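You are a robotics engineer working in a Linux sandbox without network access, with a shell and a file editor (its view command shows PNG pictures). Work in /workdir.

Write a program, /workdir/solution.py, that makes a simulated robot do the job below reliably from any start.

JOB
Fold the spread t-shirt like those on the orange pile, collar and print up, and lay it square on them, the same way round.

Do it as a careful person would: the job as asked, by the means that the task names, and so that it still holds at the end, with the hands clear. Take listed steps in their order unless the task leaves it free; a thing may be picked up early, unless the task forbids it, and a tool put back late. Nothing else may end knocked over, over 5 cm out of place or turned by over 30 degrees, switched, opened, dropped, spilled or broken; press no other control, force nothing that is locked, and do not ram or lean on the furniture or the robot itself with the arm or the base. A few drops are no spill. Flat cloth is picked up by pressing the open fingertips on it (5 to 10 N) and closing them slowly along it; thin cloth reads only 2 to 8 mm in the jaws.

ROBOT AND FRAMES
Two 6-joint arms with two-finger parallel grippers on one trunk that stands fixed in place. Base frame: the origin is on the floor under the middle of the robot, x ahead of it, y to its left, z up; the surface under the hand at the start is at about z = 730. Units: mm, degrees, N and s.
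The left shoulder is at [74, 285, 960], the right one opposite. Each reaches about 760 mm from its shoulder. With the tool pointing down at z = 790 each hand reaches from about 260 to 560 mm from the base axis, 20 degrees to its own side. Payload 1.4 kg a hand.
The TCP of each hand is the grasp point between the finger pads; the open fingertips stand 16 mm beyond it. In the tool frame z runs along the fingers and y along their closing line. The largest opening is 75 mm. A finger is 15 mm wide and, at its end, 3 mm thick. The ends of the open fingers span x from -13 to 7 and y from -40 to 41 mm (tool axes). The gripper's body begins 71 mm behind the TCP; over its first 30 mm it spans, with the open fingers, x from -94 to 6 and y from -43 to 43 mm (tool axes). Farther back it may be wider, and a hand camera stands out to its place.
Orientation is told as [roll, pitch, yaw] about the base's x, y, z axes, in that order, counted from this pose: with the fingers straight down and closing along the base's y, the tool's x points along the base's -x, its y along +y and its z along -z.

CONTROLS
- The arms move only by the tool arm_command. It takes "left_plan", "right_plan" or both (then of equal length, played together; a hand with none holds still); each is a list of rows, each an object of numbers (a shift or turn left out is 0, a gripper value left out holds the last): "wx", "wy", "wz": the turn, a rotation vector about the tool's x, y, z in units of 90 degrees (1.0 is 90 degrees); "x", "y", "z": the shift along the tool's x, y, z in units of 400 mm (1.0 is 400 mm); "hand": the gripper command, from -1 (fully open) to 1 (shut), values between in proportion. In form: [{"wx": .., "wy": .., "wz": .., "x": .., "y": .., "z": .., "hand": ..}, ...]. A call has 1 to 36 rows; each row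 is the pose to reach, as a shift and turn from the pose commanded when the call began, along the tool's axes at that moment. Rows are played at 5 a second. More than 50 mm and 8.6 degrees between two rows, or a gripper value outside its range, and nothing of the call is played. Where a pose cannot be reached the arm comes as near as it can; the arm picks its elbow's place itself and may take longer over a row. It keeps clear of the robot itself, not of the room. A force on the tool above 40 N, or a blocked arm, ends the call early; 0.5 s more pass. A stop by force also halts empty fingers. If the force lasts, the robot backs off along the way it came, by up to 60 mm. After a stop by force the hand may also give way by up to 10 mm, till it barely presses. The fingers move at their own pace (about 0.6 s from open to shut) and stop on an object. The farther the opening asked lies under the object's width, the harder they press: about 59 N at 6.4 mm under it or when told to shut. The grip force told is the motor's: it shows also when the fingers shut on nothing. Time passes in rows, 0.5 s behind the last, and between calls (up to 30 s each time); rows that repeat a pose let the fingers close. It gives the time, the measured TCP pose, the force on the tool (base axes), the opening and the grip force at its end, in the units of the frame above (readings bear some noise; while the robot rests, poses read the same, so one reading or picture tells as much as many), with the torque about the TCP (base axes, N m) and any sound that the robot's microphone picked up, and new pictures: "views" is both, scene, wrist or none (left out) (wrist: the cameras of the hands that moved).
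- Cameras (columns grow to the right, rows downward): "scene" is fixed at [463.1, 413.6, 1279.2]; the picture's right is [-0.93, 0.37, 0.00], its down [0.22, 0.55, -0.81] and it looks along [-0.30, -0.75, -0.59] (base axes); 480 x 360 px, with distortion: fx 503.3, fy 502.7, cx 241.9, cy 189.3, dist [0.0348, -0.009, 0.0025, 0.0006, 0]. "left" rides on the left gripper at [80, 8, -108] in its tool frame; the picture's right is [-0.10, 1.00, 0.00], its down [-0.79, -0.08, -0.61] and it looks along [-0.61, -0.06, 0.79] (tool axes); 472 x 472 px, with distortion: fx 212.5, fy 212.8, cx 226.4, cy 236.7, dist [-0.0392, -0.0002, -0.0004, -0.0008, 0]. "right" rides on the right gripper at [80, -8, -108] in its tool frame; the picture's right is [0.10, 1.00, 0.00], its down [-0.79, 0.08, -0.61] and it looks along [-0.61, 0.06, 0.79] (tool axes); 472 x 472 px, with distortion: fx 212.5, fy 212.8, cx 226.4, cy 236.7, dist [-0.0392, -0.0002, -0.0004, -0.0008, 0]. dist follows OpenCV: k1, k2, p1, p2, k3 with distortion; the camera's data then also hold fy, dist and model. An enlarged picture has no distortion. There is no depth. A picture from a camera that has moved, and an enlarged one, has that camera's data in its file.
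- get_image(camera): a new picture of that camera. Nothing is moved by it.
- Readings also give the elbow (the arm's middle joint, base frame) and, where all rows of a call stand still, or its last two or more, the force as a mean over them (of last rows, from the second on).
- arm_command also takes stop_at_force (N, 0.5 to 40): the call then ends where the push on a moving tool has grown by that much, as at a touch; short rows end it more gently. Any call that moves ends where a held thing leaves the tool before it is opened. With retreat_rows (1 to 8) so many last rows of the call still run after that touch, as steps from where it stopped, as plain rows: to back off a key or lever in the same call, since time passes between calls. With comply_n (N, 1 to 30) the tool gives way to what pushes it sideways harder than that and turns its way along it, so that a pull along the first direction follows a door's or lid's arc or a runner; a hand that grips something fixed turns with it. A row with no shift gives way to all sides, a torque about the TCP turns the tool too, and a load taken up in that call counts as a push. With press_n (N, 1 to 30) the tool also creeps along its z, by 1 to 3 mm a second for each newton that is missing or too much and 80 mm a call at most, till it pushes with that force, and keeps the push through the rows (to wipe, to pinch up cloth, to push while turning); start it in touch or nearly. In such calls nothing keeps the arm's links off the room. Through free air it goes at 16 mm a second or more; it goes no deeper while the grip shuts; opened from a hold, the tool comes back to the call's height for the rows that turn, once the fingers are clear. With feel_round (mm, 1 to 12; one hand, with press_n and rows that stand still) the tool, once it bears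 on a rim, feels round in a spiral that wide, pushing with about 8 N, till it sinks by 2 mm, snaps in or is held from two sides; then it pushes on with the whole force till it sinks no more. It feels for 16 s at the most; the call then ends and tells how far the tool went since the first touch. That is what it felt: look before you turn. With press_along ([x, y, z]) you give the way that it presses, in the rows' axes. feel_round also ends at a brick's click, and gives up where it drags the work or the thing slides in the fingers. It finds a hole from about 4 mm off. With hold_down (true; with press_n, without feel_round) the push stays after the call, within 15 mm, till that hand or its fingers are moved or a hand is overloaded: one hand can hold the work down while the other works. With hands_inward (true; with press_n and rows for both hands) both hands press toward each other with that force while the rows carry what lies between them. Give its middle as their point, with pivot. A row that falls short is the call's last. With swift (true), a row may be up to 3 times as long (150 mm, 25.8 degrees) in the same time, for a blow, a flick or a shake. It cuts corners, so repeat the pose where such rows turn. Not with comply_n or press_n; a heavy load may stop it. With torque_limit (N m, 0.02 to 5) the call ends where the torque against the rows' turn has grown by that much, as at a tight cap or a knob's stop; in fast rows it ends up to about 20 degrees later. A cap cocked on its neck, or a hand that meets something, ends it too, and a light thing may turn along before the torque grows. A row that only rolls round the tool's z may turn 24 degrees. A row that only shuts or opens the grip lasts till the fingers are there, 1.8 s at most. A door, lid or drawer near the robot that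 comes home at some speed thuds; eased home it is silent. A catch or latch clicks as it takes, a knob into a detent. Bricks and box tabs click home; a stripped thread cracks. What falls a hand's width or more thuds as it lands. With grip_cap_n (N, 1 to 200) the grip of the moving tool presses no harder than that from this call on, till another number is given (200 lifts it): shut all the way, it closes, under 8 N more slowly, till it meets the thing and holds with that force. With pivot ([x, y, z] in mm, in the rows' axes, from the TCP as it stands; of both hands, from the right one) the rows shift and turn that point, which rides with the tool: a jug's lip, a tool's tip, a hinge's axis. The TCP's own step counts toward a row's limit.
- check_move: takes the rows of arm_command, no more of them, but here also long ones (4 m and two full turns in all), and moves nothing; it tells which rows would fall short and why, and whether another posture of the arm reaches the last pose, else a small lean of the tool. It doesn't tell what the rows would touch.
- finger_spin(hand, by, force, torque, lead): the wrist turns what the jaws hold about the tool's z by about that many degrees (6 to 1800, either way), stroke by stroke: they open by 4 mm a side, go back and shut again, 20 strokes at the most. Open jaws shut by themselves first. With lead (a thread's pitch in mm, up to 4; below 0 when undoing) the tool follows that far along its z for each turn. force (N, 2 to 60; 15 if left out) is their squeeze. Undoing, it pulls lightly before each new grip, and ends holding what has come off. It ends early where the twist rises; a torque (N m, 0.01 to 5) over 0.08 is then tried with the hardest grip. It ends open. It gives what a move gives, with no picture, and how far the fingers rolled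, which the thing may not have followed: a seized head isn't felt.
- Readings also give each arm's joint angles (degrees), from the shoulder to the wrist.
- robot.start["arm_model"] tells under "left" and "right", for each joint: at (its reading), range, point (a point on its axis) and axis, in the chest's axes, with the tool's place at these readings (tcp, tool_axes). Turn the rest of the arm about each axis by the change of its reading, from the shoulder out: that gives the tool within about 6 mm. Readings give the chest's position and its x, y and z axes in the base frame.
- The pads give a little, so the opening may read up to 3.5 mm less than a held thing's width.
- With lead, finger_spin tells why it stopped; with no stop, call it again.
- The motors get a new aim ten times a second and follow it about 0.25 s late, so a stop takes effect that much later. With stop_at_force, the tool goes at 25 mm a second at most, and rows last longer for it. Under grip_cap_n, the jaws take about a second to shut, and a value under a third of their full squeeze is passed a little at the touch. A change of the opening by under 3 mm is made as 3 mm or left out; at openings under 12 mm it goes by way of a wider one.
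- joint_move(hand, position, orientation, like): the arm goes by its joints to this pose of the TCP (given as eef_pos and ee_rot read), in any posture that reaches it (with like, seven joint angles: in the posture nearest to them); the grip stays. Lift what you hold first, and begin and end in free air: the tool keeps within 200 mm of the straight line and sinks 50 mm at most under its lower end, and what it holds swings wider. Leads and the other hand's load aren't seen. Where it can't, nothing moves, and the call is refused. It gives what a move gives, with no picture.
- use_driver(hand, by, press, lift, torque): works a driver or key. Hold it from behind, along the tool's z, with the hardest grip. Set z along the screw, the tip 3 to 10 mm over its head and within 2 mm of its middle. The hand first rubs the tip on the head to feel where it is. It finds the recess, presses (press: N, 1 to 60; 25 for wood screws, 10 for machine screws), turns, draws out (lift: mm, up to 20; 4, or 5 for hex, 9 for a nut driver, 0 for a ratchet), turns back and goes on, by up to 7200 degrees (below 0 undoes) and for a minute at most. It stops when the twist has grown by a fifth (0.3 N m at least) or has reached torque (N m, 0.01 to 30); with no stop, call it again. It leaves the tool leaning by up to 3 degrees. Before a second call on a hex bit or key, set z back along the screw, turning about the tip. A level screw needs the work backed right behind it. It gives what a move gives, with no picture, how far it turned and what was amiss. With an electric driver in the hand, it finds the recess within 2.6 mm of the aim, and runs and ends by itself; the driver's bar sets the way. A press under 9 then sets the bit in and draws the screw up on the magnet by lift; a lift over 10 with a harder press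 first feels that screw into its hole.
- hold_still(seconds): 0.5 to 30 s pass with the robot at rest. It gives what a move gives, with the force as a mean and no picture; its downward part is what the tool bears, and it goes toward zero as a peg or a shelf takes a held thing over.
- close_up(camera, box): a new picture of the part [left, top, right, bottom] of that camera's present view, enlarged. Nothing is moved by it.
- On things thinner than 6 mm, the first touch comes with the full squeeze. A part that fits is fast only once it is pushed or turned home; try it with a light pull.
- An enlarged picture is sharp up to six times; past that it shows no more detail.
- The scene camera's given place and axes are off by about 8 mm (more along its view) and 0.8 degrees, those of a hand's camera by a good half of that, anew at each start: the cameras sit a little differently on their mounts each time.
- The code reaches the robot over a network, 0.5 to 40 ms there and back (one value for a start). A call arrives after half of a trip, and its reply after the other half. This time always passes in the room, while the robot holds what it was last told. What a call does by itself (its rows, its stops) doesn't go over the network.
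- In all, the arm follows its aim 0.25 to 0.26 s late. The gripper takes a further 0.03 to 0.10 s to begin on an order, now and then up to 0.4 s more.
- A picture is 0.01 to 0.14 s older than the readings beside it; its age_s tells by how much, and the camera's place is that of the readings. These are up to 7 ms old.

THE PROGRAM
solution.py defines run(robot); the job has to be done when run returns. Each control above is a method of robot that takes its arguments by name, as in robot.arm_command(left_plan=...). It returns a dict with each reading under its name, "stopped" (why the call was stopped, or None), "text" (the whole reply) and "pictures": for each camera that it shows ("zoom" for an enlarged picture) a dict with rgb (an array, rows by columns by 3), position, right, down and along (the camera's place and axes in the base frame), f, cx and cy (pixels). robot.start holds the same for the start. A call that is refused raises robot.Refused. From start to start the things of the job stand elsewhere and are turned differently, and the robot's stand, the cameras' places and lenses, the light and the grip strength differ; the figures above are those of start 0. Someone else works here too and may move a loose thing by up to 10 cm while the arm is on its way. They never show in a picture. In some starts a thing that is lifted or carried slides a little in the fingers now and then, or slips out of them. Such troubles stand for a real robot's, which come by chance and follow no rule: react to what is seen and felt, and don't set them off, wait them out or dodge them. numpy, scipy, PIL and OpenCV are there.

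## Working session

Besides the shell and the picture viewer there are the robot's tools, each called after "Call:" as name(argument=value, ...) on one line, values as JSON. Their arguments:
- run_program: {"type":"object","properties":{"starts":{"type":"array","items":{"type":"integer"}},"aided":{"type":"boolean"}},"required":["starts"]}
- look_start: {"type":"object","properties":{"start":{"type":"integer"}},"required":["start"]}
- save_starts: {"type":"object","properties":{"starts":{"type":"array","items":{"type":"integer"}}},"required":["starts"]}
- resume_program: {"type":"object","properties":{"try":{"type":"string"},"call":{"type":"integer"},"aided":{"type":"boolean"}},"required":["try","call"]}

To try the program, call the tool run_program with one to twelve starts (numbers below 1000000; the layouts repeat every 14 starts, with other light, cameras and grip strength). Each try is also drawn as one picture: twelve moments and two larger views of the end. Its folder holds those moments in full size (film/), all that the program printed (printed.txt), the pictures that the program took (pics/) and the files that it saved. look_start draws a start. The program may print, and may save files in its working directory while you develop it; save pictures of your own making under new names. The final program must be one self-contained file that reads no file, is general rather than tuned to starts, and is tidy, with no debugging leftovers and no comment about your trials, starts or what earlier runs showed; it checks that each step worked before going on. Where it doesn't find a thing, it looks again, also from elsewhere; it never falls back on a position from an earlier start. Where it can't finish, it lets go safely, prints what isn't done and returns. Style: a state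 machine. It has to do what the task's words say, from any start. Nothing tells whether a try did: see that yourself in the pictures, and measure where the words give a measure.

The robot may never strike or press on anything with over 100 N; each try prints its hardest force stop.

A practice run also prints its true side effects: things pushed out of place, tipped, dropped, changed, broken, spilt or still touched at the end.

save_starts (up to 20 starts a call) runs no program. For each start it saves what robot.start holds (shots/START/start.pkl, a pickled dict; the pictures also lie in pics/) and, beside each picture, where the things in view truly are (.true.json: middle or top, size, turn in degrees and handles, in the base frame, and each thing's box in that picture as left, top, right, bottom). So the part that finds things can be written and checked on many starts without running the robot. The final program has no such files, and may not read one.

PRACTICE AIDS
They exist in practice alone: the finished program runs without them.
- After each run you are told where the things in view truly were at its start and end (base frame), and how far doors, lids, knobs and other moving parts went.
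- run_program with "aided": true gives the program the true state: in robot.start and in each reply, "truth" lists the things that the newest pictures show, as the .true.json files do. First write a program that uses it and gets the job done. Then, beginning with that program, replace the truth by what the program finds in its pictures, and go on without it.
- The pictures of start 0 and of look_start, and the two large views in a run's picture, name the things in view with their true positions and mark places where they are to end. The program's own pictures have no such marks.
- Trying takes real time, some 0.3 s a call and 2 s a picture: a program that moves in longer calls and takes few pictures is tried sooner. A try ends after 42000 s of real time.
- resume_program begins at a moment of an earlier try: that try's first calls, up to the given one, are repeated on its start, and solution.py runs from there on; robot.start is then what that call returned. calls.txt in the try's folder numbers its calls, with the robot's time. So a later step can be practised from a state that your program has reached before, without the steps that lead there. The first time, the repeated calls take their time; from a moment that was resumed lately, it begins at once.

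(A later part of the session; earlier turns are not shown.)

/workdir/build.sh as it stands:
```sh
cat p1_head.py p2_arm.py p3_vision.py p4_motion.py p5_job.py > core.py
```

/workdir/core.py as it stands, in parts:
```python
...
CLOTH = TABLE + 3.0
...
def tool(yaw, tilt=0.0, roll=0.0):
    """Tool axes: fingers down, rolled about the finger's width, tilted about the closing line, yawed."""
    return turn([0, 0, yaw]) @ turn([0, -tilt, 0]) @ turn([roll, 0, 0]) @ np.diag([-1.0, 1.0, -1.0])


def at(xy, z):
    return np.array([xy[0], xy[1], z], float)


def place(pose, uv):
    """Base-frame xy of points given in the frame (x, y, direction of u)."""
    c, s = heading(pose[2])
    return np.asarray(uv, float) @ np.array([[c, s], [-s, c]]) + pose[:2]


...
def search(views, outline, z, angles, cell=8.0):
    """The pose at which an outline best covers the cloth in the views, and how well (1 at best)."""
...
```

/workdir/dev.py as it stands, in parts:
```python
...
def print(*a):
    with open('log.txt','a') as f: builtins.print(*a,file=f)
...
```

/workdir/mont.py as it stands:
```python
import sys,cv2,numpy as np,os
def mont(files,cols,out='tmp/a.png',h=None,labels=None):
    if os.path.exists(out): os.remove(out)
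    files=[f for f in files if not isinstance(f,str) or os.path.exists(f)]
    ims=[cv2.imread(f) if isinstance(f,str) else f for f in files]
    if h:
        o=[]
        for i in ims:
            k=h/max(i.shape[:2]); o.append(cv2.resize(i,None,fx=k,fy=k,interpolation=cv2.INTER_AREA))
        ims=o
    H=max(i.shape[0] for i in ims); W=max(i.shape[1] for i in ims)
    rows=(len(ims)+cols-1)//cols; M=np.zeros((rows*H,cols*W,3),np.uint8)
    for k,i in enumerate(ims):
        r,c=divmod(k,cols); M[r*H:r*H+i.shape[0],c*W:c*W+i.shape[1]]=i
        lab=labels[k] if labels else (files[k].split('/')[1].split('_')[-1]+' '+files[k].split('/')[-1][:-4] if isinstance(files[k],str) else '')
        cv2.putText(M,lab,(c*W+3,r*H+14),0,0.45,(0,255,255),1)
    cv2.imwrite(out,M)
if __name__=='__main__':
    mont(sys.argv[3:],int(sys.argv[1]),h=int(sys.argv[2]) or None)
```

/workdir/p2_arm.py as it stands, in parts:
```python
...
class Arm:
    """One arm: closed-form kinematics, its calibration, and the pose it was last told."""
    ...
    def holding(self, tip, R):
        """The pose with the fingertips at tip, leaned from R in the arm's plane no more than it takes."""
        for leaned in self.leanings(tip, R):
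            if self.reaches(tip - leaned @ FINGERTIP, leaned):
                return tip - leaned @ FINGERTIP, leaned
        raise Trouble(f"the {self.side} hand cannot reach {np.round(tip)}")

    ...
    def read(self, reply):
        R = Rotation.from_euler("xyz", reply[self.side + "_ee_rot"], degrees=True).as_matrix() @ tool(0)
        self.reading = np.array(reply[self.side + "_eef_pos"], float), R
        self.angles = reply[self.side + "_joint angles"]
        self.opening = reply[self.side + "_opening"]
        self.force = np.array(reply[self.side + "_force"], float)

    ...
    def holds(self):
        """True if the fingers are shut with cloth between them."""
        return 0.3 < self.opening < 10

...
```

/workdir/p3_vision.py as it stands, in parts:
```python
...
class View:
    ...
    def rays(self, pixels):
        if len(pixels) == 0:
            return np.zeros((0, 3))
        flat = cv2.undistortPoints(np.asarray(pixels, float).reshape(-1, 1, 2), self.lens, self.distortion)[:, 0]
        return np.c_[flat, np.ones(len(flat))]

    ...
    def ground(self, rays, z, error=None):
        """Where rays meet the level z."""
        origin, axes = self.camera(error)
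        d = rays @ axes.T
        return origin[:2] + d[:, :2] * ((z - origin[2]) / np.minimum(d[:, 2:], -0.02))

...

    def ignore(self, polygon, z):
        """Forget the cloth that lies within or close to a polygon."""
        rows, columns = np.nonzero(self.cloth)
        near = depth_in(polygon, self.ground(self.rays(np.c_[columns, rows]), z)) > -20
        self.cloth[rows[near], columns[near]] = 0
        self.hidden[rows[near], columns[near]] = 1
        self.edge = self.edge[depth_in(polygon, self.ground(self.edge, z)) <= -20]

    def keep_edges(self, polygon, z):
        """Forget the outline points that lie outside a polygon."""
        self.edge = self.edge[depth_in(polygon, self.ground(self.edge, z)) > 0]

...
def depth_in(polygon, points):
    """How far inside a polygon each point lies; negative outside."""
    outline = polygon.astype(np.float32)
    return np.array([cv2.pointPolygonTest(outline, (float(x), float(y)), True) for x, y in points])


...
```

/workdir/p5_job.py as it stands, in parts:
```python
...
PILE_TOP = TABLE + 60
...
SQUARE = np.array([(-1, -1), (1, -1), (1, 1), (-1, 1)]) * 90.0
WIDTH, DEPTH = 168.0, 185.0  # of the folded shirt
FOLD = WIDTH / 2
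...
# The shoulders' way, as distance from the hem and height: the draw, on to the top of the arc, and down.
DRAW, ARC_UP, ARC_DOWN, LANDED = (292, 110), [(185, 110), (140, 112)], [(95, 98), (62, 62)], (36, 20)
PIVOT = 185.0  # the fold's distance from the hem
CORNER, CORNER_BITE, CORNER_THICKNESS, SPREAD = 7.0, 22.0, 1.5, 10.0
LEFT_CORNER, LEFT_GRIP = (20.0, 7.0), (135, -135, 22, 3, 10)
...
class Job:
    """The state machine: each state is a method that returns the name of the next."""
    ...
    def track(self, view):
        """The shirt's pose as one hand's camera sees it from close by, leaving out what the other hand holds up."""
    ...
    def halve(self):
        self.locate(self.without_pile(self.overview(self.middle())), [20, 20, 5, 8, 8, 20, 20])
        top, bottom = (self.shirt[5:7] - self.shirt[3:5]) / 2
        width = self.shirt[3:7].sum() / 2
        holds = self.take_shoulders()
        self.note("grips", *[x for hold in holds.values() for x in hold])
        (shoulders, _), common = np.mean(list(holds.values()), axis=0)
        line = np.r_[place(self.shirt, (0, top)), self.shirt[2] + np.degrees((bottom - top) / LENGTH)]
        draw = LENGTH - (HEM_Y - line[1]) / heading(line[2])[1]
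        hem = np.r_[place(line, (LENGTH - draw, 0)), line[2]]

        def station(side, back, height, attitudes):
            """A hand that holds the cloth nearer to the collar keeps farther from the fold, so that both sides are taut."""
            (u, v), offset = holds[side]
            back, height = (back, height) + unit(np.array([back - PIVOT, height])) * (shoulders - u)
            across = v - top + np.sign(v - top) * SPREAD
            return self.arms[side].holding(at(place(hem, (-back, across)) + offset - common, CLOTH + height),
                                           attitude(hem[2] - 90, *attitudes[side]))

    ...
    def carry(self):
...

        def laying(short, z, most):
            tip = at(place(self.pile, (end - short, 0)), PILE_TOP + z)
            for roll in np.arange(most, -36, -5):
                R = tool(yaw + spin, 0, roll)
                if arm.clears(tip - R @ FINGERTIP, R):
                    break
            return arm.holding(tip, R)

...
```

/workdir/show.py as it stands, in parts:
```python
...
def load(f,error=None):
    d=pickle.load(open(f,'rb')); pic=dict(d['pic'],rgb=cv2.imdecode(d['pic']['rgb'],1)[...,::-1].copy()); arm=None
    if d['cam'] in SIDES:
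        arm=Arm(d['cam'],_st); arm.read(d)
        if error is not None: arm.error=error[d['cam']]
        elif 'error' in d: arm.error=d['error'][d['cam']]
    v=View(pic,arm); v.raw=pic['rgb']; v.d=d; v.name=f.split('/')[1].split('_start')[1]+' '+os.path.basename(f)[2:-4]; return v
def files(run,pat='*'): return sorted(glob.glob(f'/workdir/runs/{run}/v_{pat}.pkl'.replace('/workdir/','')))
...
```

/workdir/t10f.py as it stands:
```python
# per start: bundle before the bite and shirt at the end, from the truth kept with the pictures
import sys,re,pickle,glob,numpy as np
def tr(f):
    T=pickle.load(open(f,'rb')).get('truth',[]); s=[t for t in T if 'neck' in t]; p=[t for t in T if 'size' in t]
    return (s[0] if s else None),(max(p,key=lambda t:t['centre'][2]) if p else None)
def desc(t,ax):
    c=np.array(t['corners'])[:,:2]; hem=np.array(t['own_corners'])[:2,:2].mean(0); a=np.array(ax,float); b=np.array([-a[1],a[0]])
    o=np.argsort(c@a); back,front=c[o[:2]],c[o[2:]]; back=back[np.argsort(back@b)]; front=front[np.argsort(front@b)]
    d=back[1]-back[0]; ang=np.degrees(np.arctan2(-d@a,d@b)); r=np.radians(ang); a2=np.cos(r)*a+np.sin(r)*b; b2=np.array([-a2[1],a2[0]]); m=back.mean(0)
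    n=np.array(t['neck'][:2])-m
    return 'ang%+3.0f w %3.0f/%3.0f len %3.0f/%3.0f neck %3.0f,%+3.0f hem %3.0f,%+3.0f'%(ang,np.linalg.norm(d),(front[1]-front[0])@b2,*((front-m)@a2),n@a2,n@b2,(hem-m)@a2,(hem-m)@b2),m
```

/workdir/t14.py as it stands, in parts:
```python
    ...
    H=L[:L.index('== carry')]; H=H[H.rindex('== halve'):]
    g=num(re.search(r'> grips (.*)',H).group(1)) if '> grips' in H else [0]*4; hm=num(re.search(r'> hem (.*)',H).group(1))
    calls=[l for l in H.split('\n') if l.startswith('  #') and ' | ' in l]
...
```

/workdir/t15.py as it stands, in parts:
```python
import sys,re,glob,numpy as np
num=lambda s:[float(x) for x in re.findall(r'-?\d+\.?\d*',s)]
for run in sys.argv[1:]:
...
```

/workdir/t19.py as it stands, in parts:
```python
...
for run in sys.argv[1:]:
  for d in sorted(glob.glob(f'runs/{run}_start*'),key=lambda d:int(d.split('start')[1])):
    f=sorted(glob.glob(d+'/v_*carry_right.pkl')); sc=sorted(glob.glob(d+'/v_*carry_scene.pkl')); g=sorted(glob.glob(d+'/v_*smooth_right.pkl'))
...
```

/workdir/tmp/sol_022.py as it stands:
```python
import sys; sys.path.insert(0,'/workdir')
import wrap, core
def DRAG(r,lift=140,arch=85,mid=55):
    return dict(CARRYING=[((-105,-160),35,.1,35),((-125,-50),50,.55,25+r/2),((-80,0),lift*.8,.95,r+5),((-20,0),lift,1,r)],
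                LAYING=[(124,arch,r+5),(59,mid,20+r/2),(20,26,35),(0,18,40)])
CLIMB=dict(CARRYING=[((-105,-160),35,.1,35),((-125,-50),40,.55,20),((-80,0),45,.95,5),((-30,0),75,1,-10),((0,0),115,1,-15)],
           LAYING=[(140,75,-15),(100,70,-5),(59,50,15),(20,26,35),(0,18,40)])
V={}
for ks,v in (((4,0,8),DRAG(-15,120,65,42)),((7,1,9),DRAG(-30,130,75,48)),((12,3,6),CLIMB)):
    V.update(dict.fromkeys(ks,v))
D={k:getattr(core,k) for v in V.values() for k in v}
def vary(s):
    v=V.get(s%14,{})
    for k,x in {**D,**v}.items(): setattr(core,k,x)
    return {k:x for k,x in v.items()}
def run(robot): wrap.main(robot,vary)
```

View /workdir/tmp/a.png

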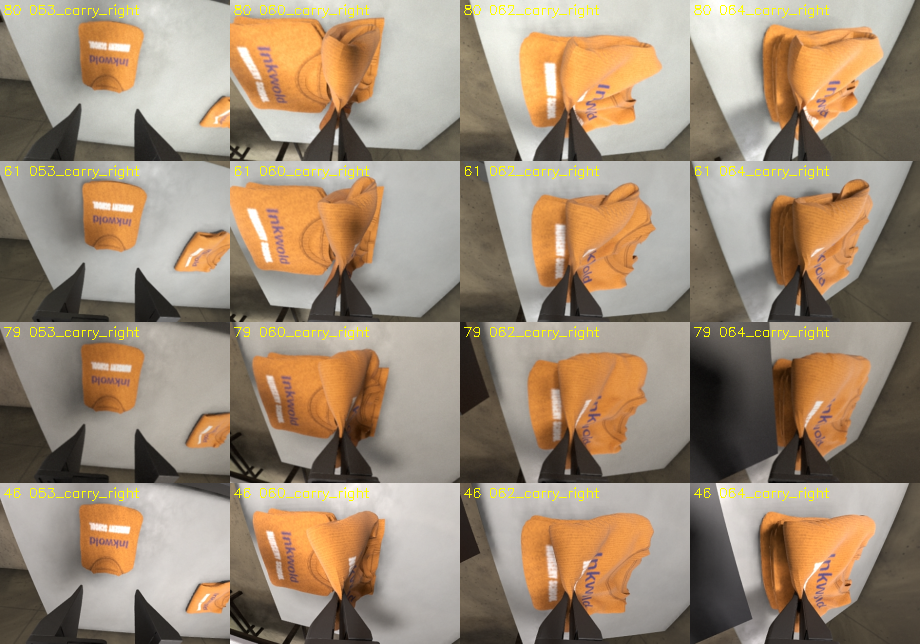

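```bash
cd /workdir && python stage.py 023 carry 1.15
```

```text
(no output)
```

View /workdir/tmp/a.png

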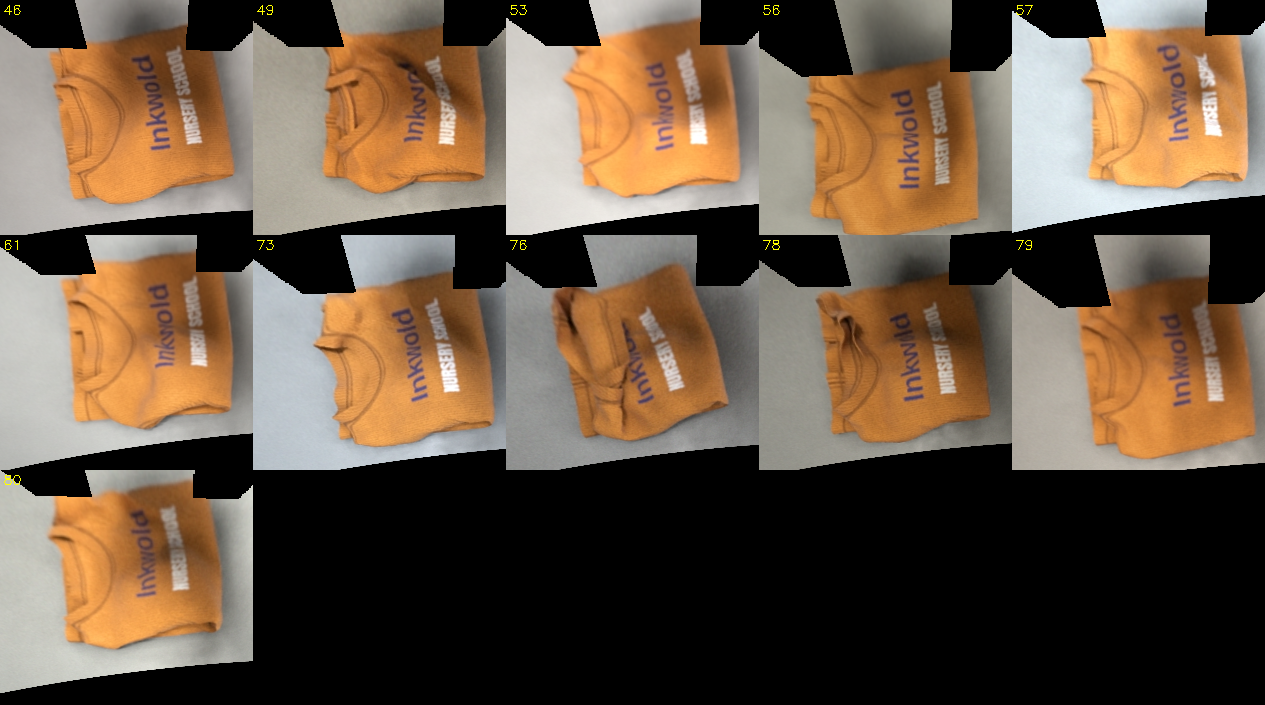

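```bash
cd /workdir && for r in 017 018 021 022 023; do for d in runs/${r}_start*; do t=$(grep -h "TROUBLE" $d/log.txt | cut -c12-70 | tr '\n' ';'); a=$(grep -c "> again" $d/log.txt); e=$(grep -h '^==' $d/log.txt | awk '{printf "%s ", substr($2,1,3)}'); if [ -n "$t" ]; then echo "$d again=$a $t :: $e"; fi; done; done; grep -h "tracked\|grips\|> hem\|pressed" runs/023_start30/log.txt runs/023_start80/log.txt | cut -c1-150
```

```text
runs/017_start0 again=0  stopped in row 5 (left hand): the held thing left the tool; :: sur shi shi fli sid hal rec hal car smo ins 
runs/017_start4 again=0  the fingers did not catch the cloth; stopped in row 4 (left hand): the held thing left the tool; :: sur shi shi fli sid hal rec rec hal car smo ins 
runs/018_start30 again=5  left hand out of reach, approached as far as the arm can; left hand out of reach, approached as far as the arm can; left hand out of reach, approached as far as the arm can; left hand out of reach, approached as far as the arm can; left hand out of reach, approached as far as the arm can; :: sur shi shi fli sid hal rec hal rec hal rec hal rec hal giv 
runs/018_start32 again=1  left hand out of reach, approached as far as the arm can; :: sur shi shi fli sid hal rec hal car smo ins 
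runs/018_start39 again=1  left hand out of reach, approached as far as the arm can; :: sur shi shi shi fli sid hal rec hal car smo ins 
runs/018_start41 again=1  left hand out of reach, approached as far as the arm can; left hand out of reach, approached as far as the arm can; left hand out of reach, approached as far as the arm can; left hand out of reach, approached as far as the arm can; left hand out of reach, approached as far as the arm can; :: sur shi shi fli sid hal rec hal rec hal rec hal rec hal giv 
runs/021_start30 again=6  the fingers did not catch the cloth; the fingers did not catch the cloth; the fingers did not catch the cloth; :: sur shi shi fli sid hal rec hal rec hal rec hal car smo ins 
runs/021_start53 again=1  left hand out of reach, approached as far as the arm can; :: sur shi shi shi fli sid hal rec hal car smo ins 
runs/022_start30 again=2  the fingers did not catch the cloth; :: sur shi shi fli sid hal rec hal car smo ins 
runs/022_start56 again=0  the cloth slipped from the fingers; the shirt lies out of reach; the shirt lies out of reach; the shirt lies out of reach; the shirt lies out of reach; :: sur shi shi fli sid hal rec car rec car rec car rec car giv 
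runs/023_start30 again=1  the shirt has been moved; the shirt has been moved; the shirt has been moved; the shirt has been moved; the shirt has been moved; :: sur shi shi fli sid hal rec hal rec hal rec hal rec hal giv 
runs/023_start57 again=2  the fingers did not catch the cloth; :: sur shi shi fli sid hal rec hal car smo ins 
  > tracked left [ 1.8  3.6 -0.4] 1.0
  > tracked right [-5.9  3.8 -0.2] 1.0
  > pressed 1.0
  > tracked left [ 1.1  0.4 -0.2] 1.0
  > tracked right [-4.8  6.6  0.2] 1.0
  > pressed 1.0
  > tracked left [-2.9  6.4  0.1] 1.0
  > pressed 0.9
  > tracked left [-1.7 10.6  1.8] 1.0
  > pressed 1.0
  > tracked right [-12.4   2.2  -0.1] 0.24
  > tracked left [-2.   7.4  0.7] 0.92
  > pressed 0.95
  > tracked right [-11.9   5.8   0.2] 0.24
  > tracked left [-2.1  6.9  0.2] 0.96
  > pressed 0.98
  > tracked right [-13.4   4.6   0.3] 0.26
  > tracked left [-2.8  2.8 -0. ] 0.94
  > pressed 1.0
  > tracked right [-14.9   2.5   0.3] 0.17
  > tracked left [-3.2  2.9 -0. ] 0.92
  > pressed 0.99
  > tracked right [-14.4   0.6   0.2] 0.19
  > tracked left [ 1.3 -3.9  1.6] 1.0
  > tracked right [-5.  -1.5 -0.2] 1.0
  > pressed 1.0
  > tracked left [-0.9  4.2  0. ] 1.0
  > tracked right [-3.5 -0.1  0.4] 1.0
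  > pressed 1.0
  > tracked left [-2.5 -0.7  1.2] 1.0
  > pressed 1.0
  > tracked right [-9.3  5.  -1.1] 0.8
  > pressed 1.0
  > grips [37.6 66. ] [-2.9 -2.2] [ 37.  -61.1] [-9.   3.5]
  > hem [513.3 102.5  84. ] [21.1  2.5 -2.3] [1.] 74
  > tracked right [ 2.7 -1.   0.5] 0.97
```

```bash
cd /workdir && cat > t21.py <<'E'
import glob,re,pickle,numpy as np
for d in sorted(glob.glob('runs/0[12][0-9]_start*')):
    try: L=open(d+'/log.txt').read().split('\n')
    except: continue
    # shirt jumps before any press
    T=[];state='';out=[]
    for l in L:
        if l.startswith('=='): state=l.split()[1]
        if '> drag' in l or '> pressed' in l: break
        m=re.search(r'T mid \[(.*?)\]',l)
        if m: T.append(np.array(m.group(1).split(),float))
    if len(T)>1 and np.abs(T[-1]-T[0]).max()>8: out.append(('shirt',T[-1]-T[0]))
    P=[]
    for f in sorted(glob.glob(d+'/v_*survey_right.pkl')+glob.glob(d+'/v_*carry_right.pkl')):
        p=[t for t in pickle.load(open(f,'rb')).get('truth',[]) if 'size' in t]
        if p: P.append(min(p,key=lambda t:t['centre'][2])['centre'][:2])
    if len(P)>1 and np.abs(np.array(P)-P[0]).max()>25: out.append(('pile',np.array(P[-1])-P[0]))
    if out: print(d,out)
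print('done')
E
python t21.py; cat runs/023_start80/printed.txt | head -30; ls runs/023_start80 | grep -v "^v_\|^state"
```

```text
done
end None t=199 real=3865
calls.txt
core_used.py
film
film.png
log.txt
pics
printed.txt
solution.py
trace.pkl
```

```bash
cd /workdir && cat > t22.py <<'E'
# oblique end views (second pile view) at full size
from show import *
run=sys.argv[1]; ims=[];lab=[]
for s in sys.argv[2:]:
    f=files(f'{run}_start{s}','*inspect_right')
    if not f: continue
    v=load(f[-1]); ims.append(cv2.resize(v.raw[:260,90:370,::-1],None,fx=1.15,fy=1.15,interpolation=cv2.INTER_CUBIC)); lab.append(s)
mont(ims,4,labels=lab)
E
python t22.py 023 46 49 53 56 57 61 73 76 78 79 80; ls runs/023_start80/film
```

```text
00_0s.png
01_16s.png
02_28s.png
03_49s.png
04_61s.png
05_76s.png
06_94s.png
07_113s.png
08_138s.png
09_156s.png
10_186s.png
11_199s.png
```

View /workdir/tmp/a.png

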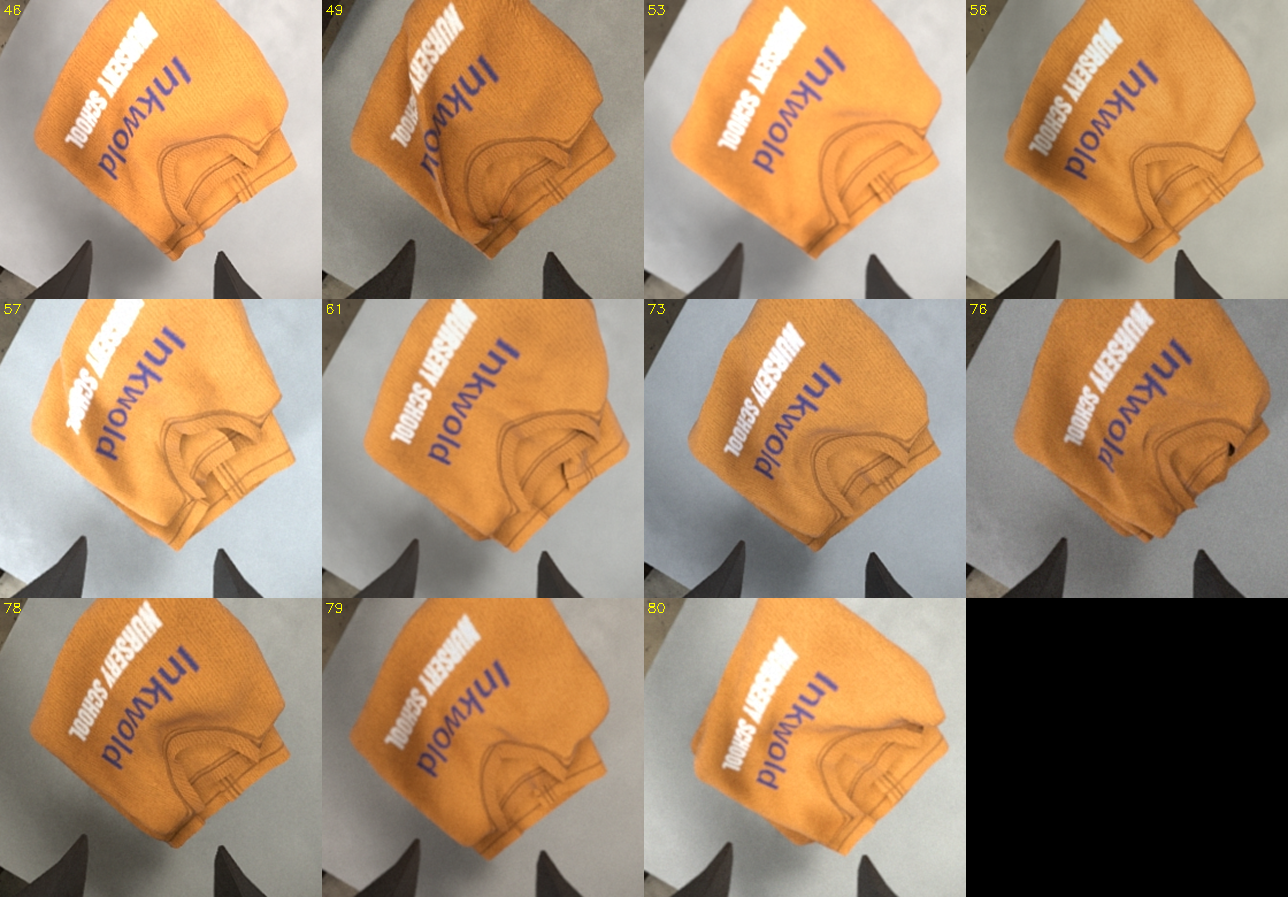

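```bash
cd /workdir && python stage.py 023 halve 1.2; grep -h "located" runs/023_start{46,49,53,56,57,61,73,78,79,80}/log.txt | awk 'NF>11' | cut -c12-90 | awk 'NF>=9' | head -30
```

```text
 [ 497.2 -105.1   90.4   81.7   81.2   82.9   86.3] 1.0 1.0
 [ 475.5 -103.6   87.6   89.9   91.7   70.1   83.3] 0.98 0.92
 [ 500.3 -103.8   91.4   88.5   85.3   76.6   81.6] 0.98 0.85
 [ 513.9 -116.8   93.8   75.9   83.    90.3   85.4] 0.9 0.82
 [ 490.3 -106.4   89.6   83.4   89.2   87.9   79.3] 0.92 0.91
 [ 479.7 -101.3   87.6   86.1   87.5   76.8   86.1] 0.91 0.92
 [ 503.9 -120.3   93.1   81.5   75.8   94.9   91. ] 0.99 0.97
 [ 482.  -105.1   90.    88.1   82.3   78.4   86.6] 0.91 0.92
 [ 483.8 -102.2   89.5   90.5   85.5   71.7   75. ] 0.99 0.91
 [ 501.5 -110.2   91.6   83.1   79.2   92.8   79.9] 0.98 0.89
 [ 477.1 -105.4   86.9   88.    87.1   84.5   75.3] 0.98 0.98
```

View /workdir/tmp/a.png

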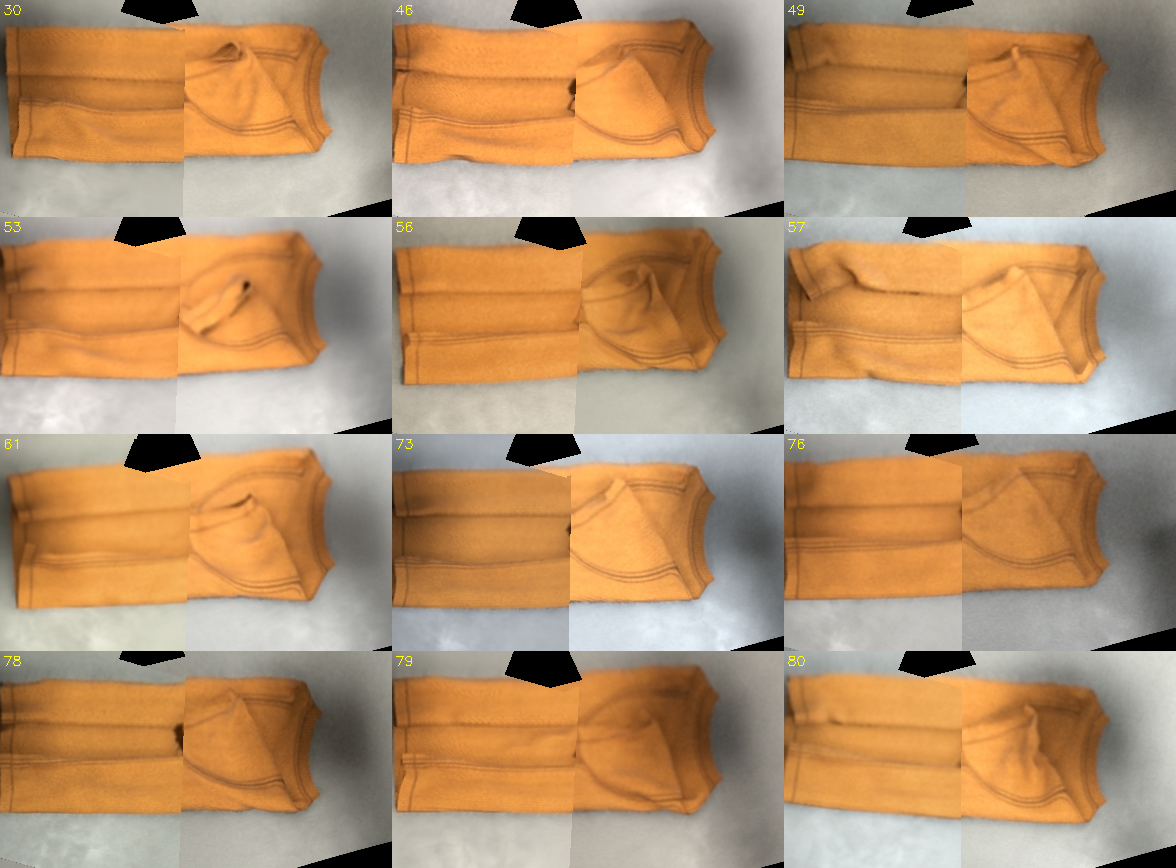

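```bash
cd /workdir && cat > t23.py <<'E'
# halving: grips, offsets, landing spacing and position against the true hem, bundle shape
from t10f import *
import re
for run in sys.argv[1:]:
  for d in sorted(glob.glob(f'runs/{run}_start*'),key=lambda d:int(d.split('start')[1])):
    L=open(d+'/log.txt').read(); g=re.findall(r'> grips (.*)',L); f=sorted(glob.glob(d+'/v_*carry_right.pkl'))
    if not g or len(f)<3: continue
    a=np.array(re.findall(r'-?\d+\.?\d*',g[-1]),float).reshape(4,2)
    hem=np.array(re.findall(r'> hem \[(.*?)\]',L)[-1].split(),float)
    after=L[L.rindex('> hem'):]; m=re.search(r'l tip\[(.*?)\].*?r tip\[(.*?)\]',after); l,r=[np.array(x.split(','),float) for x in m.groups()]
    c,s=np.cos(np.radians(hem[2])),np.sin(np.radians(hem[2])); loc=lambda p:(p[:2]-hem[:2])@np.array([[c,-s],[s,c]])
    sc=tr(sorted(glob.glob(d+'/v_*halve_scene.pkl'))[-1])[0]; th=np.mean(sc['own_corners'][:2],0)
    b=tr(f[2])[0]
    print(d.split('start')[1],'L uv%3.0f,%3.0f R uv%3.0f,%3.0f offx%+3.0f,%+3.0f'%(*a[0],*a[2],a[1,0],a[3,0]),'| tips L%+3.0f,%+3.0f R%+3.0f,%+3.0f slack%+3.0f'%(*loc(l),*loc(r),a[0,1]-a[2,1]-loc(l)[1]+loc(r)[1]),'hem ang%+3.0f true%+3.0f,%+3.0f |'%(hem[2]-90,*loc(th)),desc(b,(0,1))[0],b['top_z']-730)
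E
python t23.py 023 022
```

```text
46 L uv 41, 66 R uv 36,-55 offx -6, -8 | tips L-35,+77 R-34,-60 slack-17 hem ang +4 true+10, -1 | ang+11 w 170/168 len 179/188 neck 170, -3 hem 180, -8 44.0
49 L uv 40, 53 R uv 38,-62 offx-10,-13 | tips L-39,+71 R-31,-46 slack -3 hem ang +0 true -7, +3 | ang +2 w 160/159 len 166/185 neck 160, +5 hem 170,-15 47.0
53 L uv 37, 58 R uv 41,-63 offx -6,-12 | tips L-31,+73 R-38,-60 slack-13 hem ang +1 true -4, +6 | ang +8 w 178/161 len 166/175 neck 164, -2 hem 163, -6 43.0
56 L uv 39, 68 R uv 38,-58 offx -1, -3 | tips L-35,+78 R-35,-70 slack-23 hem ang +5 true+13, +5 | ang +4 w 172/165 len 177/186 neck 164,-10 hem 177, -9 42.0
57 L uv 46, 54 R uv 36,-60 offx +1,-14 | tips L-44,+64 R-28,-51 slack -2 hem ang -3 true-18,+14 | ang +2 w 168/153 len 173/179 neck 163, +9 hem 158, +4 53.0
61 L uv 37, 72 R uv 36,-57 offx -6, -8 | tips L-40,+75 R-35,-63 slack -9 hem ang +4 true+17,+11 | ang +3 w 172/165 len 185/179 neck 160, +3 hem 175, +9 49.0
73 L uv 34, 53 R uv 34,-61 offx -3,-21 | tips L-30,+64 R-41,-49 slack +0 hem ang +3 true +3, +5 | ang +8 w 172/169 len 168/177 neck 171,+12 hem 170, -2 42.0
76 L uv 38, 61 R uv 37,-59 offx-10,-16 | tips L-33,+69 R-38,-53 slack -2 hem ang +7 true+11, -9 | ang+19 w 169/157 len 153/171 neck  87, +8 hem 159,-16 61.0
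78 L uv 36, 55 R uv 37,-62 offx -5,-16 | tips L-32,+67 R-41,-51 slack -0 hem ang +3 true+14, +3 | ang +9 w 159/158 len 172/183 neck 152, -0 hem 175, -9 61.0
79 L uv 42, 71 R uv 38,-62 offx -5, -5 | tips L-38,+75 R-32,-78 slack-20 hem ang +8 true -0, -8 | ang +8 w 173/163 len 175/183 neck 164,-12 hem 175,-12 38.0
80 L uv 38, 66 R uv 37,-61 offx -3, -9 | tips L-38,+77 R-42,-52 slack -2 hem ang -6 true +5,+10 | ang +3 w 164/157 len 176/173 neck 162,+14 hem 168, +4 51.0
30 L uv 39, 65 R uv 59,-29 offx -6, +8 | tips L-19,+76 R-40,-50 slack-32 hem ang -3 true -4, +3 | ang +0 w 175/191 len 157/155 neck 169, +0 hem 160,-12 47.0
46 L uv 35, 48 R uv 46,-54 offx-10, -2 | tips L-19,+68 R-41,-56 slack-22 hem ang +3 true +5, -3 | ang +8 w 167/174 len 158/168 neck 179,+10 hem 157, -9 37.0
49 L uv 31, 53 R uv 41,-61 offx-11,-12 | tips L-24,+72 R-37,-56 slack-13 hem ang -1 true -2,+10 | ang -0 w 169/171 len 165/169 neck 180,+11 hem 163, +4 46.0
53 L uv 35, 60 R uv 48,-56 offx -7, +0 | tips L-19,+74 R-39,-65 slack-24 hem ang -4 true -7, +4 | ang -2 w 167/170 len 171/182 neck 172, +1 hem 169, -0 43.0
54 L uv 39, 66 R uv 45,-56 offx -8, -2 | tips L-27,+76 R-33,-70 slack-24 hem ang +1 true+11, -5 | ang +4 w 169/168 len 166/176 neck 157, -4 hem 170, -8 47.0Traceback (most recent call last):
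  File "/workdir/t23.py", line 9, in <module>
    hem=np.array(re.findall(r'> hem \[(.*?)\]',L)[-1].split(),float)
                 ~~~~~~~~~~~~~~~~~~~~~~~~~~~~~~~~^^^^
IndexError: list index out of range
```

```bash
cd /workdir && python t10.py 022; grep -n "LANDED\|^BITE\|^CARRYING\|^LAYING" tmp/p5_022.py | head -8; cat tmp/sol_022.py | sed -n 3,8p
```

```text
30 B ang +0 w 175/191 len 157/155 neck 169, +0 hem 160,-12 bite  18, +2 | E ang -5 w 177/164 len 167/175 neck 167, -8 hem 167,-10 fold +24, +2 top 834 pile+0
46 B ang +8 w 167/174 len 158/168 neck 179,+10 hem 157, -9 bite  20, +2 | E ang +1 w 169/153 len 165/179 neck 169, +9 hem 161, -5 fold +14, -2 top 838 pile+0
49 B ang -0 w 169/171 len 165/169 neck 180,+11 hem 163, +4 bite  18, +2 | E ang +9 w 166/166 len 171/181 neck 165, +0 hem 172, -7 fold +10, -8 top 836 pile-1
53 B ang -2 w 167/170 len 171/182 neck 172, +1 hem 169, -0 bite  18, +1 | E ang +1 w 169/168 len 182/184 neck 155, +9 hem 174,+10 fold  +9, -2 top 835 pile+0
54 B ang +4 w 169/168 len 166/176 neck 157, -4 hem 170, -8 bite  18, +5 | E ang +0 w 164/161 len 185/187 neck 163, -1 hem 185, +4 fold  +8,-10 top 836 pile+0
56 B ang +1 w 168/172 len 198/194 neck 134,+10 hem 189, +7
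57 B ang +4 w 173/169 len 163/168 neck 178, -6 hem 164, -3 bite  18, +6 | E ang +4 w 164/168 len 173/180 neck 154,-22 hem 172, -3 fold +16, -2 top 837 pile+0
59 B ang +3 w 170/162 len 172/175 neck 163, +9 hem 166, +3 bite  19, +6 | E ang +4 w 173/154 len 177/184 neck 155, +4 hem 174, -3 fold +20, +4 top 836 pile-18
61 B ang +4 w 171/173 len 171/184 neck 169, +1 hem 174, +1 bite  16, +2 | E ang -0 w 164/165 len 188/198 neck 157, -0 hem 189, +2 fold +11, +4 top 832 pile+0
62 B ang +2 w 171/161 len 173/184 neck 168, -4 hem 176,-12 bite  20, +3 | E ang +6 w 173/154 len 185/194 neck 155, -7 hem 186,-11 fold +18, +2 top 835 pile+0
64 B ang +8 w 170/173 len 163/173 neck 180, -3 hem 167, -6 bite  18, +2 | E ang +6 w 163/170 len 169/182 neck 170,-12 hem 173,-10 fold  +6, +2 top 833 pile-19
65 B ang +0 w 173/169 len 173/180 neck 173, -0 hem 171, -2 bite  18, +3 | E ang +1 w 164/165 len 189/185 neck 155, +1 hem 182, +7 fold +16, -3 top 840 pile-1
33:DRAW, ARC_UP, ARC_DOWN, LANDED = (262, 150), [(185, 150), (140, 135)], [(90, 105), (58, 62)], (30, 20)
37:BITE_ROLL, BITE_SLIDE, BITE_DEPTH, BITE_CLEARANCE = 40.0, 32.0, 18.0, 4.0
39:CARRYING = [((-105, -160), 35, 0.1, 35), ((-125, -50), 50, 0.55, 18), ((-80, 0), 112, 0.95, -10), ((-20, 0), 140, 1, -15)]
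40:LAYING = [(124, 85, -10), (59, 55, 12), (20, 26, 35), (0, 18, 40)]
487:        follow([(*point, ALOFT) for point in ARC_DOWN] + [(*LANDED, LANDING)])
def DRAG(r,lift=140,arch=85,mid=55):
    return dict(CARRYING=[((-105,-160),35,.1,35),((-125,-50),50,.55,25+r/2),((-80,0),lift*.8,.95,r+5),((-20,0),lift,1,r)],
                LAYING=[(124,arch,r+5),(59,mid,20+r/2),(20,26,35),(0,18,40)])
CLIMB=dict(CARRYING=[((-105,-160),35,.1,35),((-125,-50),40,.55,20),((-80,0),45,.95,5),((-30,0),75,1,-10),((0,0),115,1,-15)],
           LAYING=[(140,75,-15),(100,70,-5),(59,50,15),(20,26,35),(0,18,40)])
V={}
```

```bash
cd /workdir && for s in 46 49 53 56 57 61 73 76 78 79 80; do echo $s $(grep -h "> pile" runs/023_start$s/log.txt | tail -1) $(grep -h "> laid" runs/023_start$s/log.txt); done; cat mock.py | head -80
```

```text
46 > pile [ 393.6 -487.4 -180.1 191.3 163.4 786.2] 1.0 > laid [14.1 12.3 2. 14.2 14.9 16.3] 0.99
49 > pile [ 416.9 -364.9 -178.7 190.2 162.9 786.1] 1.0 > laid [ 1.8 12.3 3.3 11.3 12.6 16.3] 0.99
53 > pile [ 452.7 -372.1 -179.8 186.9 163.3 785.5] 1.0 > laid [ 7. 17.4 4.5 15.2 26. 16.9] 0.99
56 > pile [ 403.8 -529.7 -180.3 186.9 164.1 785.5] 1.0 > laid [14.8 22.8 3.6 18.6 21.1 17. ] 0.98
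57 > pile [ 506.7 -371.5 -180.2 190.2 162.1 785.9] 1.0 > laid [ 7.9 16.6 1.4 14.9 13.3 16.4] 0.96
61 > pile [ 502.3 -382.9 -180.2 190.4 162.5 785.9] 1.0 > laid [ 7.7 22.3 3.3 11.5 25.2 16.4] 0.95
73 > pile [ 498.8 -331. -179.8 189.4 161.1 786. ] 1.0 > laid [ 3.8 12.8 3.5 6. 14.3 16.2] 1.0
76 > pile [ 496.9 -327.2 -180.1 190.1 162.4 786. ] 1.0 > laid [-4. 21.5 3.7 1.2 17.1 16.3] 1.0
78 > pile [ 455.1 -428.7 -179.8 190.6 162.9 786.1] 1.0 > laid [ 5.7 11. 1.5 10.3 11.7 16.3] 1.0
79 > pile [ 405.7 -464.5 -179.1 190.3 162.7 786.2] 1.0 > laid [ 4.4 11.1 1. 13.7 29.3 16.3] 0.98
80 > pile [ 467.7 -514.3 -179.3 188.2 164.4 785.6] 1.0 > laid [13.3 30. 8.6 15.5 14.5 16.8] 1.0
import pickle,sys,copy,traceback
import core,os,solution
from core import *
np.set_printoptions(precision=0,suppress=True,linewidth=200)
L=pickle.load(open('tmp/layouts.pkl','rb'))
class Refused(Exception): pass
class Mock:
    Refused=Refused
    def __init__(s,k):
        s.start=pickle.load(open(f'shots/{k}/start.pkl','rb')); s.arms={h:Arm(h,s.start) for h in SIDES}
        s.pose={h:s.arms[h].reading for h in SIDES}; s.op={h:75. for h in SIDES}; s.t=0; s.pile=np.r_[L[k][1][0]+90,L[k][1][1],180,187,166,785.]
        s.mount={}
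        for h in SIDES:
            pic=s.start['pictures'][h]; p,R=s.pose[h]
            s.mount[h]=(R.T@(np.array(pic['position'])-p),R.T@np.array([pic['right'],pic['down'],pic['along']]).T)
        s.job=None; s.truth=L[k][0]; s.state='survey'; s.stats={}; s.calls=0; s.pics=0
    def reply(s,cams=()):
        r={'stopped':None,'text':'','time_s':s.t,'pictures':{}}
        for h in SIDES:
            p,R=s.pose[h]; r[h+'_eef_pos']=p; r[h+'_ee_rot']=Rotation.from_matrix(R@tool(0).T).as_euler('xyz',degrees=True)
            r[h+'_opening']=max(s.op[h],3.); r[h+'_force']=[0,0,max(0,(738-(p+R@FINGERTIP)[2])*.6)]; r[h+'_grip_force']=10; r[h+'_joint angles']=[0]*7
        for c in cams:
            s.pics+=1
            pic=dict(s.start['pictures'][c]); img=np.full_like(pic['rgb'],150)
            if c in SIDES:
                p,R=s.pose[c]; A=R@s.mount[c][1]; pic.update(position=p+R@s.mount[c][0],right=A[:,0],down=A[:,1],along=A[:,2])
            pic['rgb']=img; v=View(pic)
            u=np.mgrid[:img.shape[0],:img.shape[1]][::-1].reshape(2,-1).T; key=(c,)
            if key not in s.__dict__.setdefault('rays',{}): s.rays[key]=v.rays(u)
            shirt=spread_shape(s.truth) if s.state=='survey' else s.job.shape(s.job.shirt)
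            ink=(place(s.pile,[(100,-50),(145,-50),(145,50),(100,50)]),785)
            for (poly,z),col in ((shirt,(220,120,50)),(folded_shape(s.pile),(220,120,50)),(ink,(90,70,140))):
                g=v.ground(s.rays[key],z); M=np.zeros((2400,2400),np.uint8); cv2.fillPoly(M,[np.round((poly+[200,1200]-0.5)*8).astype(np.int32)],1,shift=3)
                gi=np.clip(g+[200,1200],0,2399).astype(int); img.reshape(-1,3)[M[gi[:,1],gi[:,0]]>0]=col
            r['pictures'][c]=pic
        return r
    def get_image(s,camera): return {'pictures':s.reply([camera])['pictures']}
    def check_move(s,**kw): return {'text':'every row is in reach'}
    def joint_move(s,**kw): return s.reply()
    def hold_still(s,seconds): s.t+=seconds; return s.reply()
    def arm_command(s,left_plan=None,right_plan=None,views=None,**kw):
        plans={h:p for h,p in zip(SIDES,(left_plan,right_plan)) if p}; base=dict(s.pose); n=len(next(iter(plans.values()))); assert n<=36 and all(len(p)==n for p in plans.values())
        st=s.stats.setdefault(s.state,dict(gap=999,bad=0,t=0)); st['t']+=n*.2+.5; s.calls+=1
        for i in range(n):
            for h,pl in plans.items():
                r=pl[i]; p,R=base[h]; q=(p+R@np.array([r['x'],r['y'],r['z']])*400,R@turn(np.array([r['wx'],r['wy'],r['wz']])*90))
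                assert np.linalg.norm(q[0]-s.pose[h][0])<50 and np.linalg.norm(turn_of(q[1].T@s.pose[h][1]))<8.6
                s.pose[h]=q; s.op[h]=(1-r['hand'])*37.5 if 'hand' in r else s.op[h]
                a=s.arms[h].posture(*q)[0]; lim=s.arms[h].limits; c=q[0]+HAND_BALLS[:,:3]@q[1].T
                if a[2]<15 or np.any(a<lim[:,0]+1) or np.any(a>lim[:,1]-1) or np.any(np.linalg.norm(c-np.clip(c,*SHELF),axis=1)<HAND_BALLS[:,3]):
                    st['bad']+=1; st['eg']=(h,q[0].round().tolist(),a.round().tolist())
            st['gap']=min(st['gap'],round(gap(s.arms,s.pose)))
            s.__dict__.setdefault('all',[]).append((s.state,s.calls,i,dict(s.pose),dict(s.op)))
            if os.environ.get('GAP')==s.state: print(s.calls,i,round(gap(s.arms,s.pose)),[(s.pose[h][0].round().tolist(),round(np.degrees(np.arccos(-s.pose[h][1][2,2])))) for h in SIDES])
        s.t+=n*.2+.5
        return s.reply({'wrist':list(plans),'both':list(plans)+['scene'],'scene':['scene']}.get(views,()))
core.FRICTION_LAG[:]=0.01
core.Arm.resync=lambda self: setattr(self,'told',self.reading)
for k in map(int,sys.argv[2:] or range(14)):
    if os.environ.get('VARY'): solution.vary(k)
    m=Mock(k); job=m.job=Job(m); state='survey'
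    if sys.argv[1]=='v': job.note=lambda *a: print('   ',*a)
    try:
        n=0
        while state and n<14: m.state=state; state=job.step(state) if hasattr(job,'step') else getattr(job,state)(); n+=1
    except Trouble as e: print('TROUBLE',m.state,e)
    print(k,'t=%.0f calls %d pics %d'%(m.t,m.calls,m.pics),' '.join(f"{n}:{v['gap']}"+(f"!{v['bad']}{v['eg']}" if v['bad'] else '') for n,v in m.stats.items()))
    pickle.dump(m.all,open('tmp/poses.pkl','wb'))
```

```bash
cd /workdir && cp p5_job.py tmp/p5_023.py && python - <<'E'
import re
s=open('p3_vision.py').read()
old=s[s.index('    def ignore(self, polygon, z):'):s.index('    def keep_edges')]
new='''    def ignore(self, polygon, z):
        """Forget what lies within or close to a polygon."""
        height, width = self.hidden.shape
        rows, columns = np.mgrid[2:height:4, 2:width:4]
        near = depth_in(polygon, self.ground(self.rays(np.c_[columns.ravel(), rows.ravel()]), z)) > -20
        near = cv2.resize(near.reshape(rows.shape).astype(np.uint8), (width, height), interpolation=cv2.INTER_NEAREST)
        self.hidden |= near
        self.cloth &= 1 - near
        self.edge = self.edge[depth_in(polygon, self.ground(self.edge, z)) <= -20]

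'''
s=s.replace(old,new); open('p3_vision.py','w').write(s)
s=open('p5_job.py').read()
s=s.replace("WIDTH, DEPTH = 168.0, 185.0","WIDTH, DEPTH = 174.0, 180.0")
s=s.replace("(62, 62)], (36, 20)","(58, 62)], (28, 20)")
s=s.replace("CORNER, CORNER_BITE, CORNER_THICKNESS, SPREAD = 7.0, 22.0, 1.5, 10.0","CORNER, CORNER_BITE, CORNER_THICKNESS = 7.0, 22.0, 1.5\nSPREAD = {\"left\": 5.0, \"right\": -17.0}  # each hand's pull across the strip")
s=s.replace("(shoulders, _), common = np.mean(list(holds.values()), axis=0)","shoulders = np.mean([hold.uv[0] for hold in holds.values()])")
s=s.replace("""            (u, v), offset = holds[side]
""","""            u, v = holds[side].uv
""")
s=s.replace("""            across = v - top + np.sign(v - top) * SPREAD
            return self.arms[side].holding(at(place(hem, (-back, across)) + offset - common, CLOTH + height),""","""            return self.arms[side].holding(at(place(hem, (-back, v - top + SPREAD[side])), CLOTH + height),""")
s=s.replace("LAYING = [(124, 85, -10), (59, 55, 12), (20, 26, 35), (0, 18, 40)]","LAYING = [((-124, 0), 85, 0, -10), ((-59, 0), 55, 0, 12), ((-20, 0), 26, 0, 35), ((0, 0), 18, 0, 40)]")
s=s.replace("""        def laying(short, z, most):
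            tip = at(place(self.pile, (end - short, 0)), PILE_TOP + z)
            for roll in np.arange(most, -36, -5):
                R = tool(yaw + spin, 0, roll)""","""        def laying(uv, z, twist, most):
            tip = at(place(self.pile, np.add(uv, (end, 0))), PILE_TOP + z)
            for roll in np.arange(most, -36, -5):
                R = tool(yaw + spin + twist, 0, roll)""")
open('p5_job.py','w').write(s)
E
sh build.sh; cat > t24.py <<'E'
# replay the right hand's track in halve with the new ignore
from show import *
import re
for d in sorted(glob.glob('runs/023_start*')):
    L=open(d+'/log.txt').read(); loc=[x for x in re.findall(r'> located \[(.*?)\]',L) if len(x.split())==7]
    shirt=np.array(loc[0].split(),float); out=[]
    for f in files(d[5:],'*halve_right'):
        v=load(f)
        if v.d['left_opening']<10 and v.d['right_opening']>40:
            j=Job.__new__(Job); j.shape,j.shirt=strip_shape,shirt; j.pile_middle=np.array([350,-450.]); l=Arm('left',_st) if 0 else Arm('left',pickle.load(open('shots/0/start.pkl','rb'))); l.read(v.d); l.error=v.d['error']['left']; j.arms={'left':l,'right':v.arm}
            j.note=lambda *a: out.append('%s %.2f'%(a[2],a[3]))
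            try: j.track(v)
            except Trouble: pass
    print(d[9:],out[:4])
E
python t24.py
```

```text
start30 ['[-12.4   2.2  -0.1] 0.76', '[-19.    6.4   0.5] 0.55', '[-26.2   4.3   0.6] 0.59', '[ 3.6 14.7  0.1] 0.41']
start46 ['[-8.2  3.9  0.8] 1.00', '[0. 0. 0.] 1.00']
start49 ['[-13.1   2.8   0. ] 1.00', '[0. 0. 0.] 1.00']
start53 ['[-11.5  -2.3   0.5] 1.00', '[13.1 -0.1 -2.4] 1.00']
start56 ['[-3.2 10.6 -0.6] 0.99', '[0. 0. 0.] 1.00']
start57 ['[-6.9  7.  -1.7] 0.76', '[0. 0. 0.] 1.00']
start61 ['[-8.5 14.4 -0.8] 1.00', '[-0.2 -2.4 -0.1] 1.00']
start73 ['[-21.1   0.1  -0.1] 1.00', '[0. 0. 0.] 1.00']
start76 ['[-16.5  -2.4  -0.3] 1.00', '[0. 0. 0.] 1.00']
start78 ['[-16.3   1.4  -0. ] 1.00', '[0. 0. 0.] 1.00']
start79 ['[-5.1  5.9 -0.5] 0.98', '[-2.3 -4.1 -0.1] 1.00']
start80 ['[-9.3  5.  -1.1] 1.00', '[0. 0. 0.] 1.00']
```

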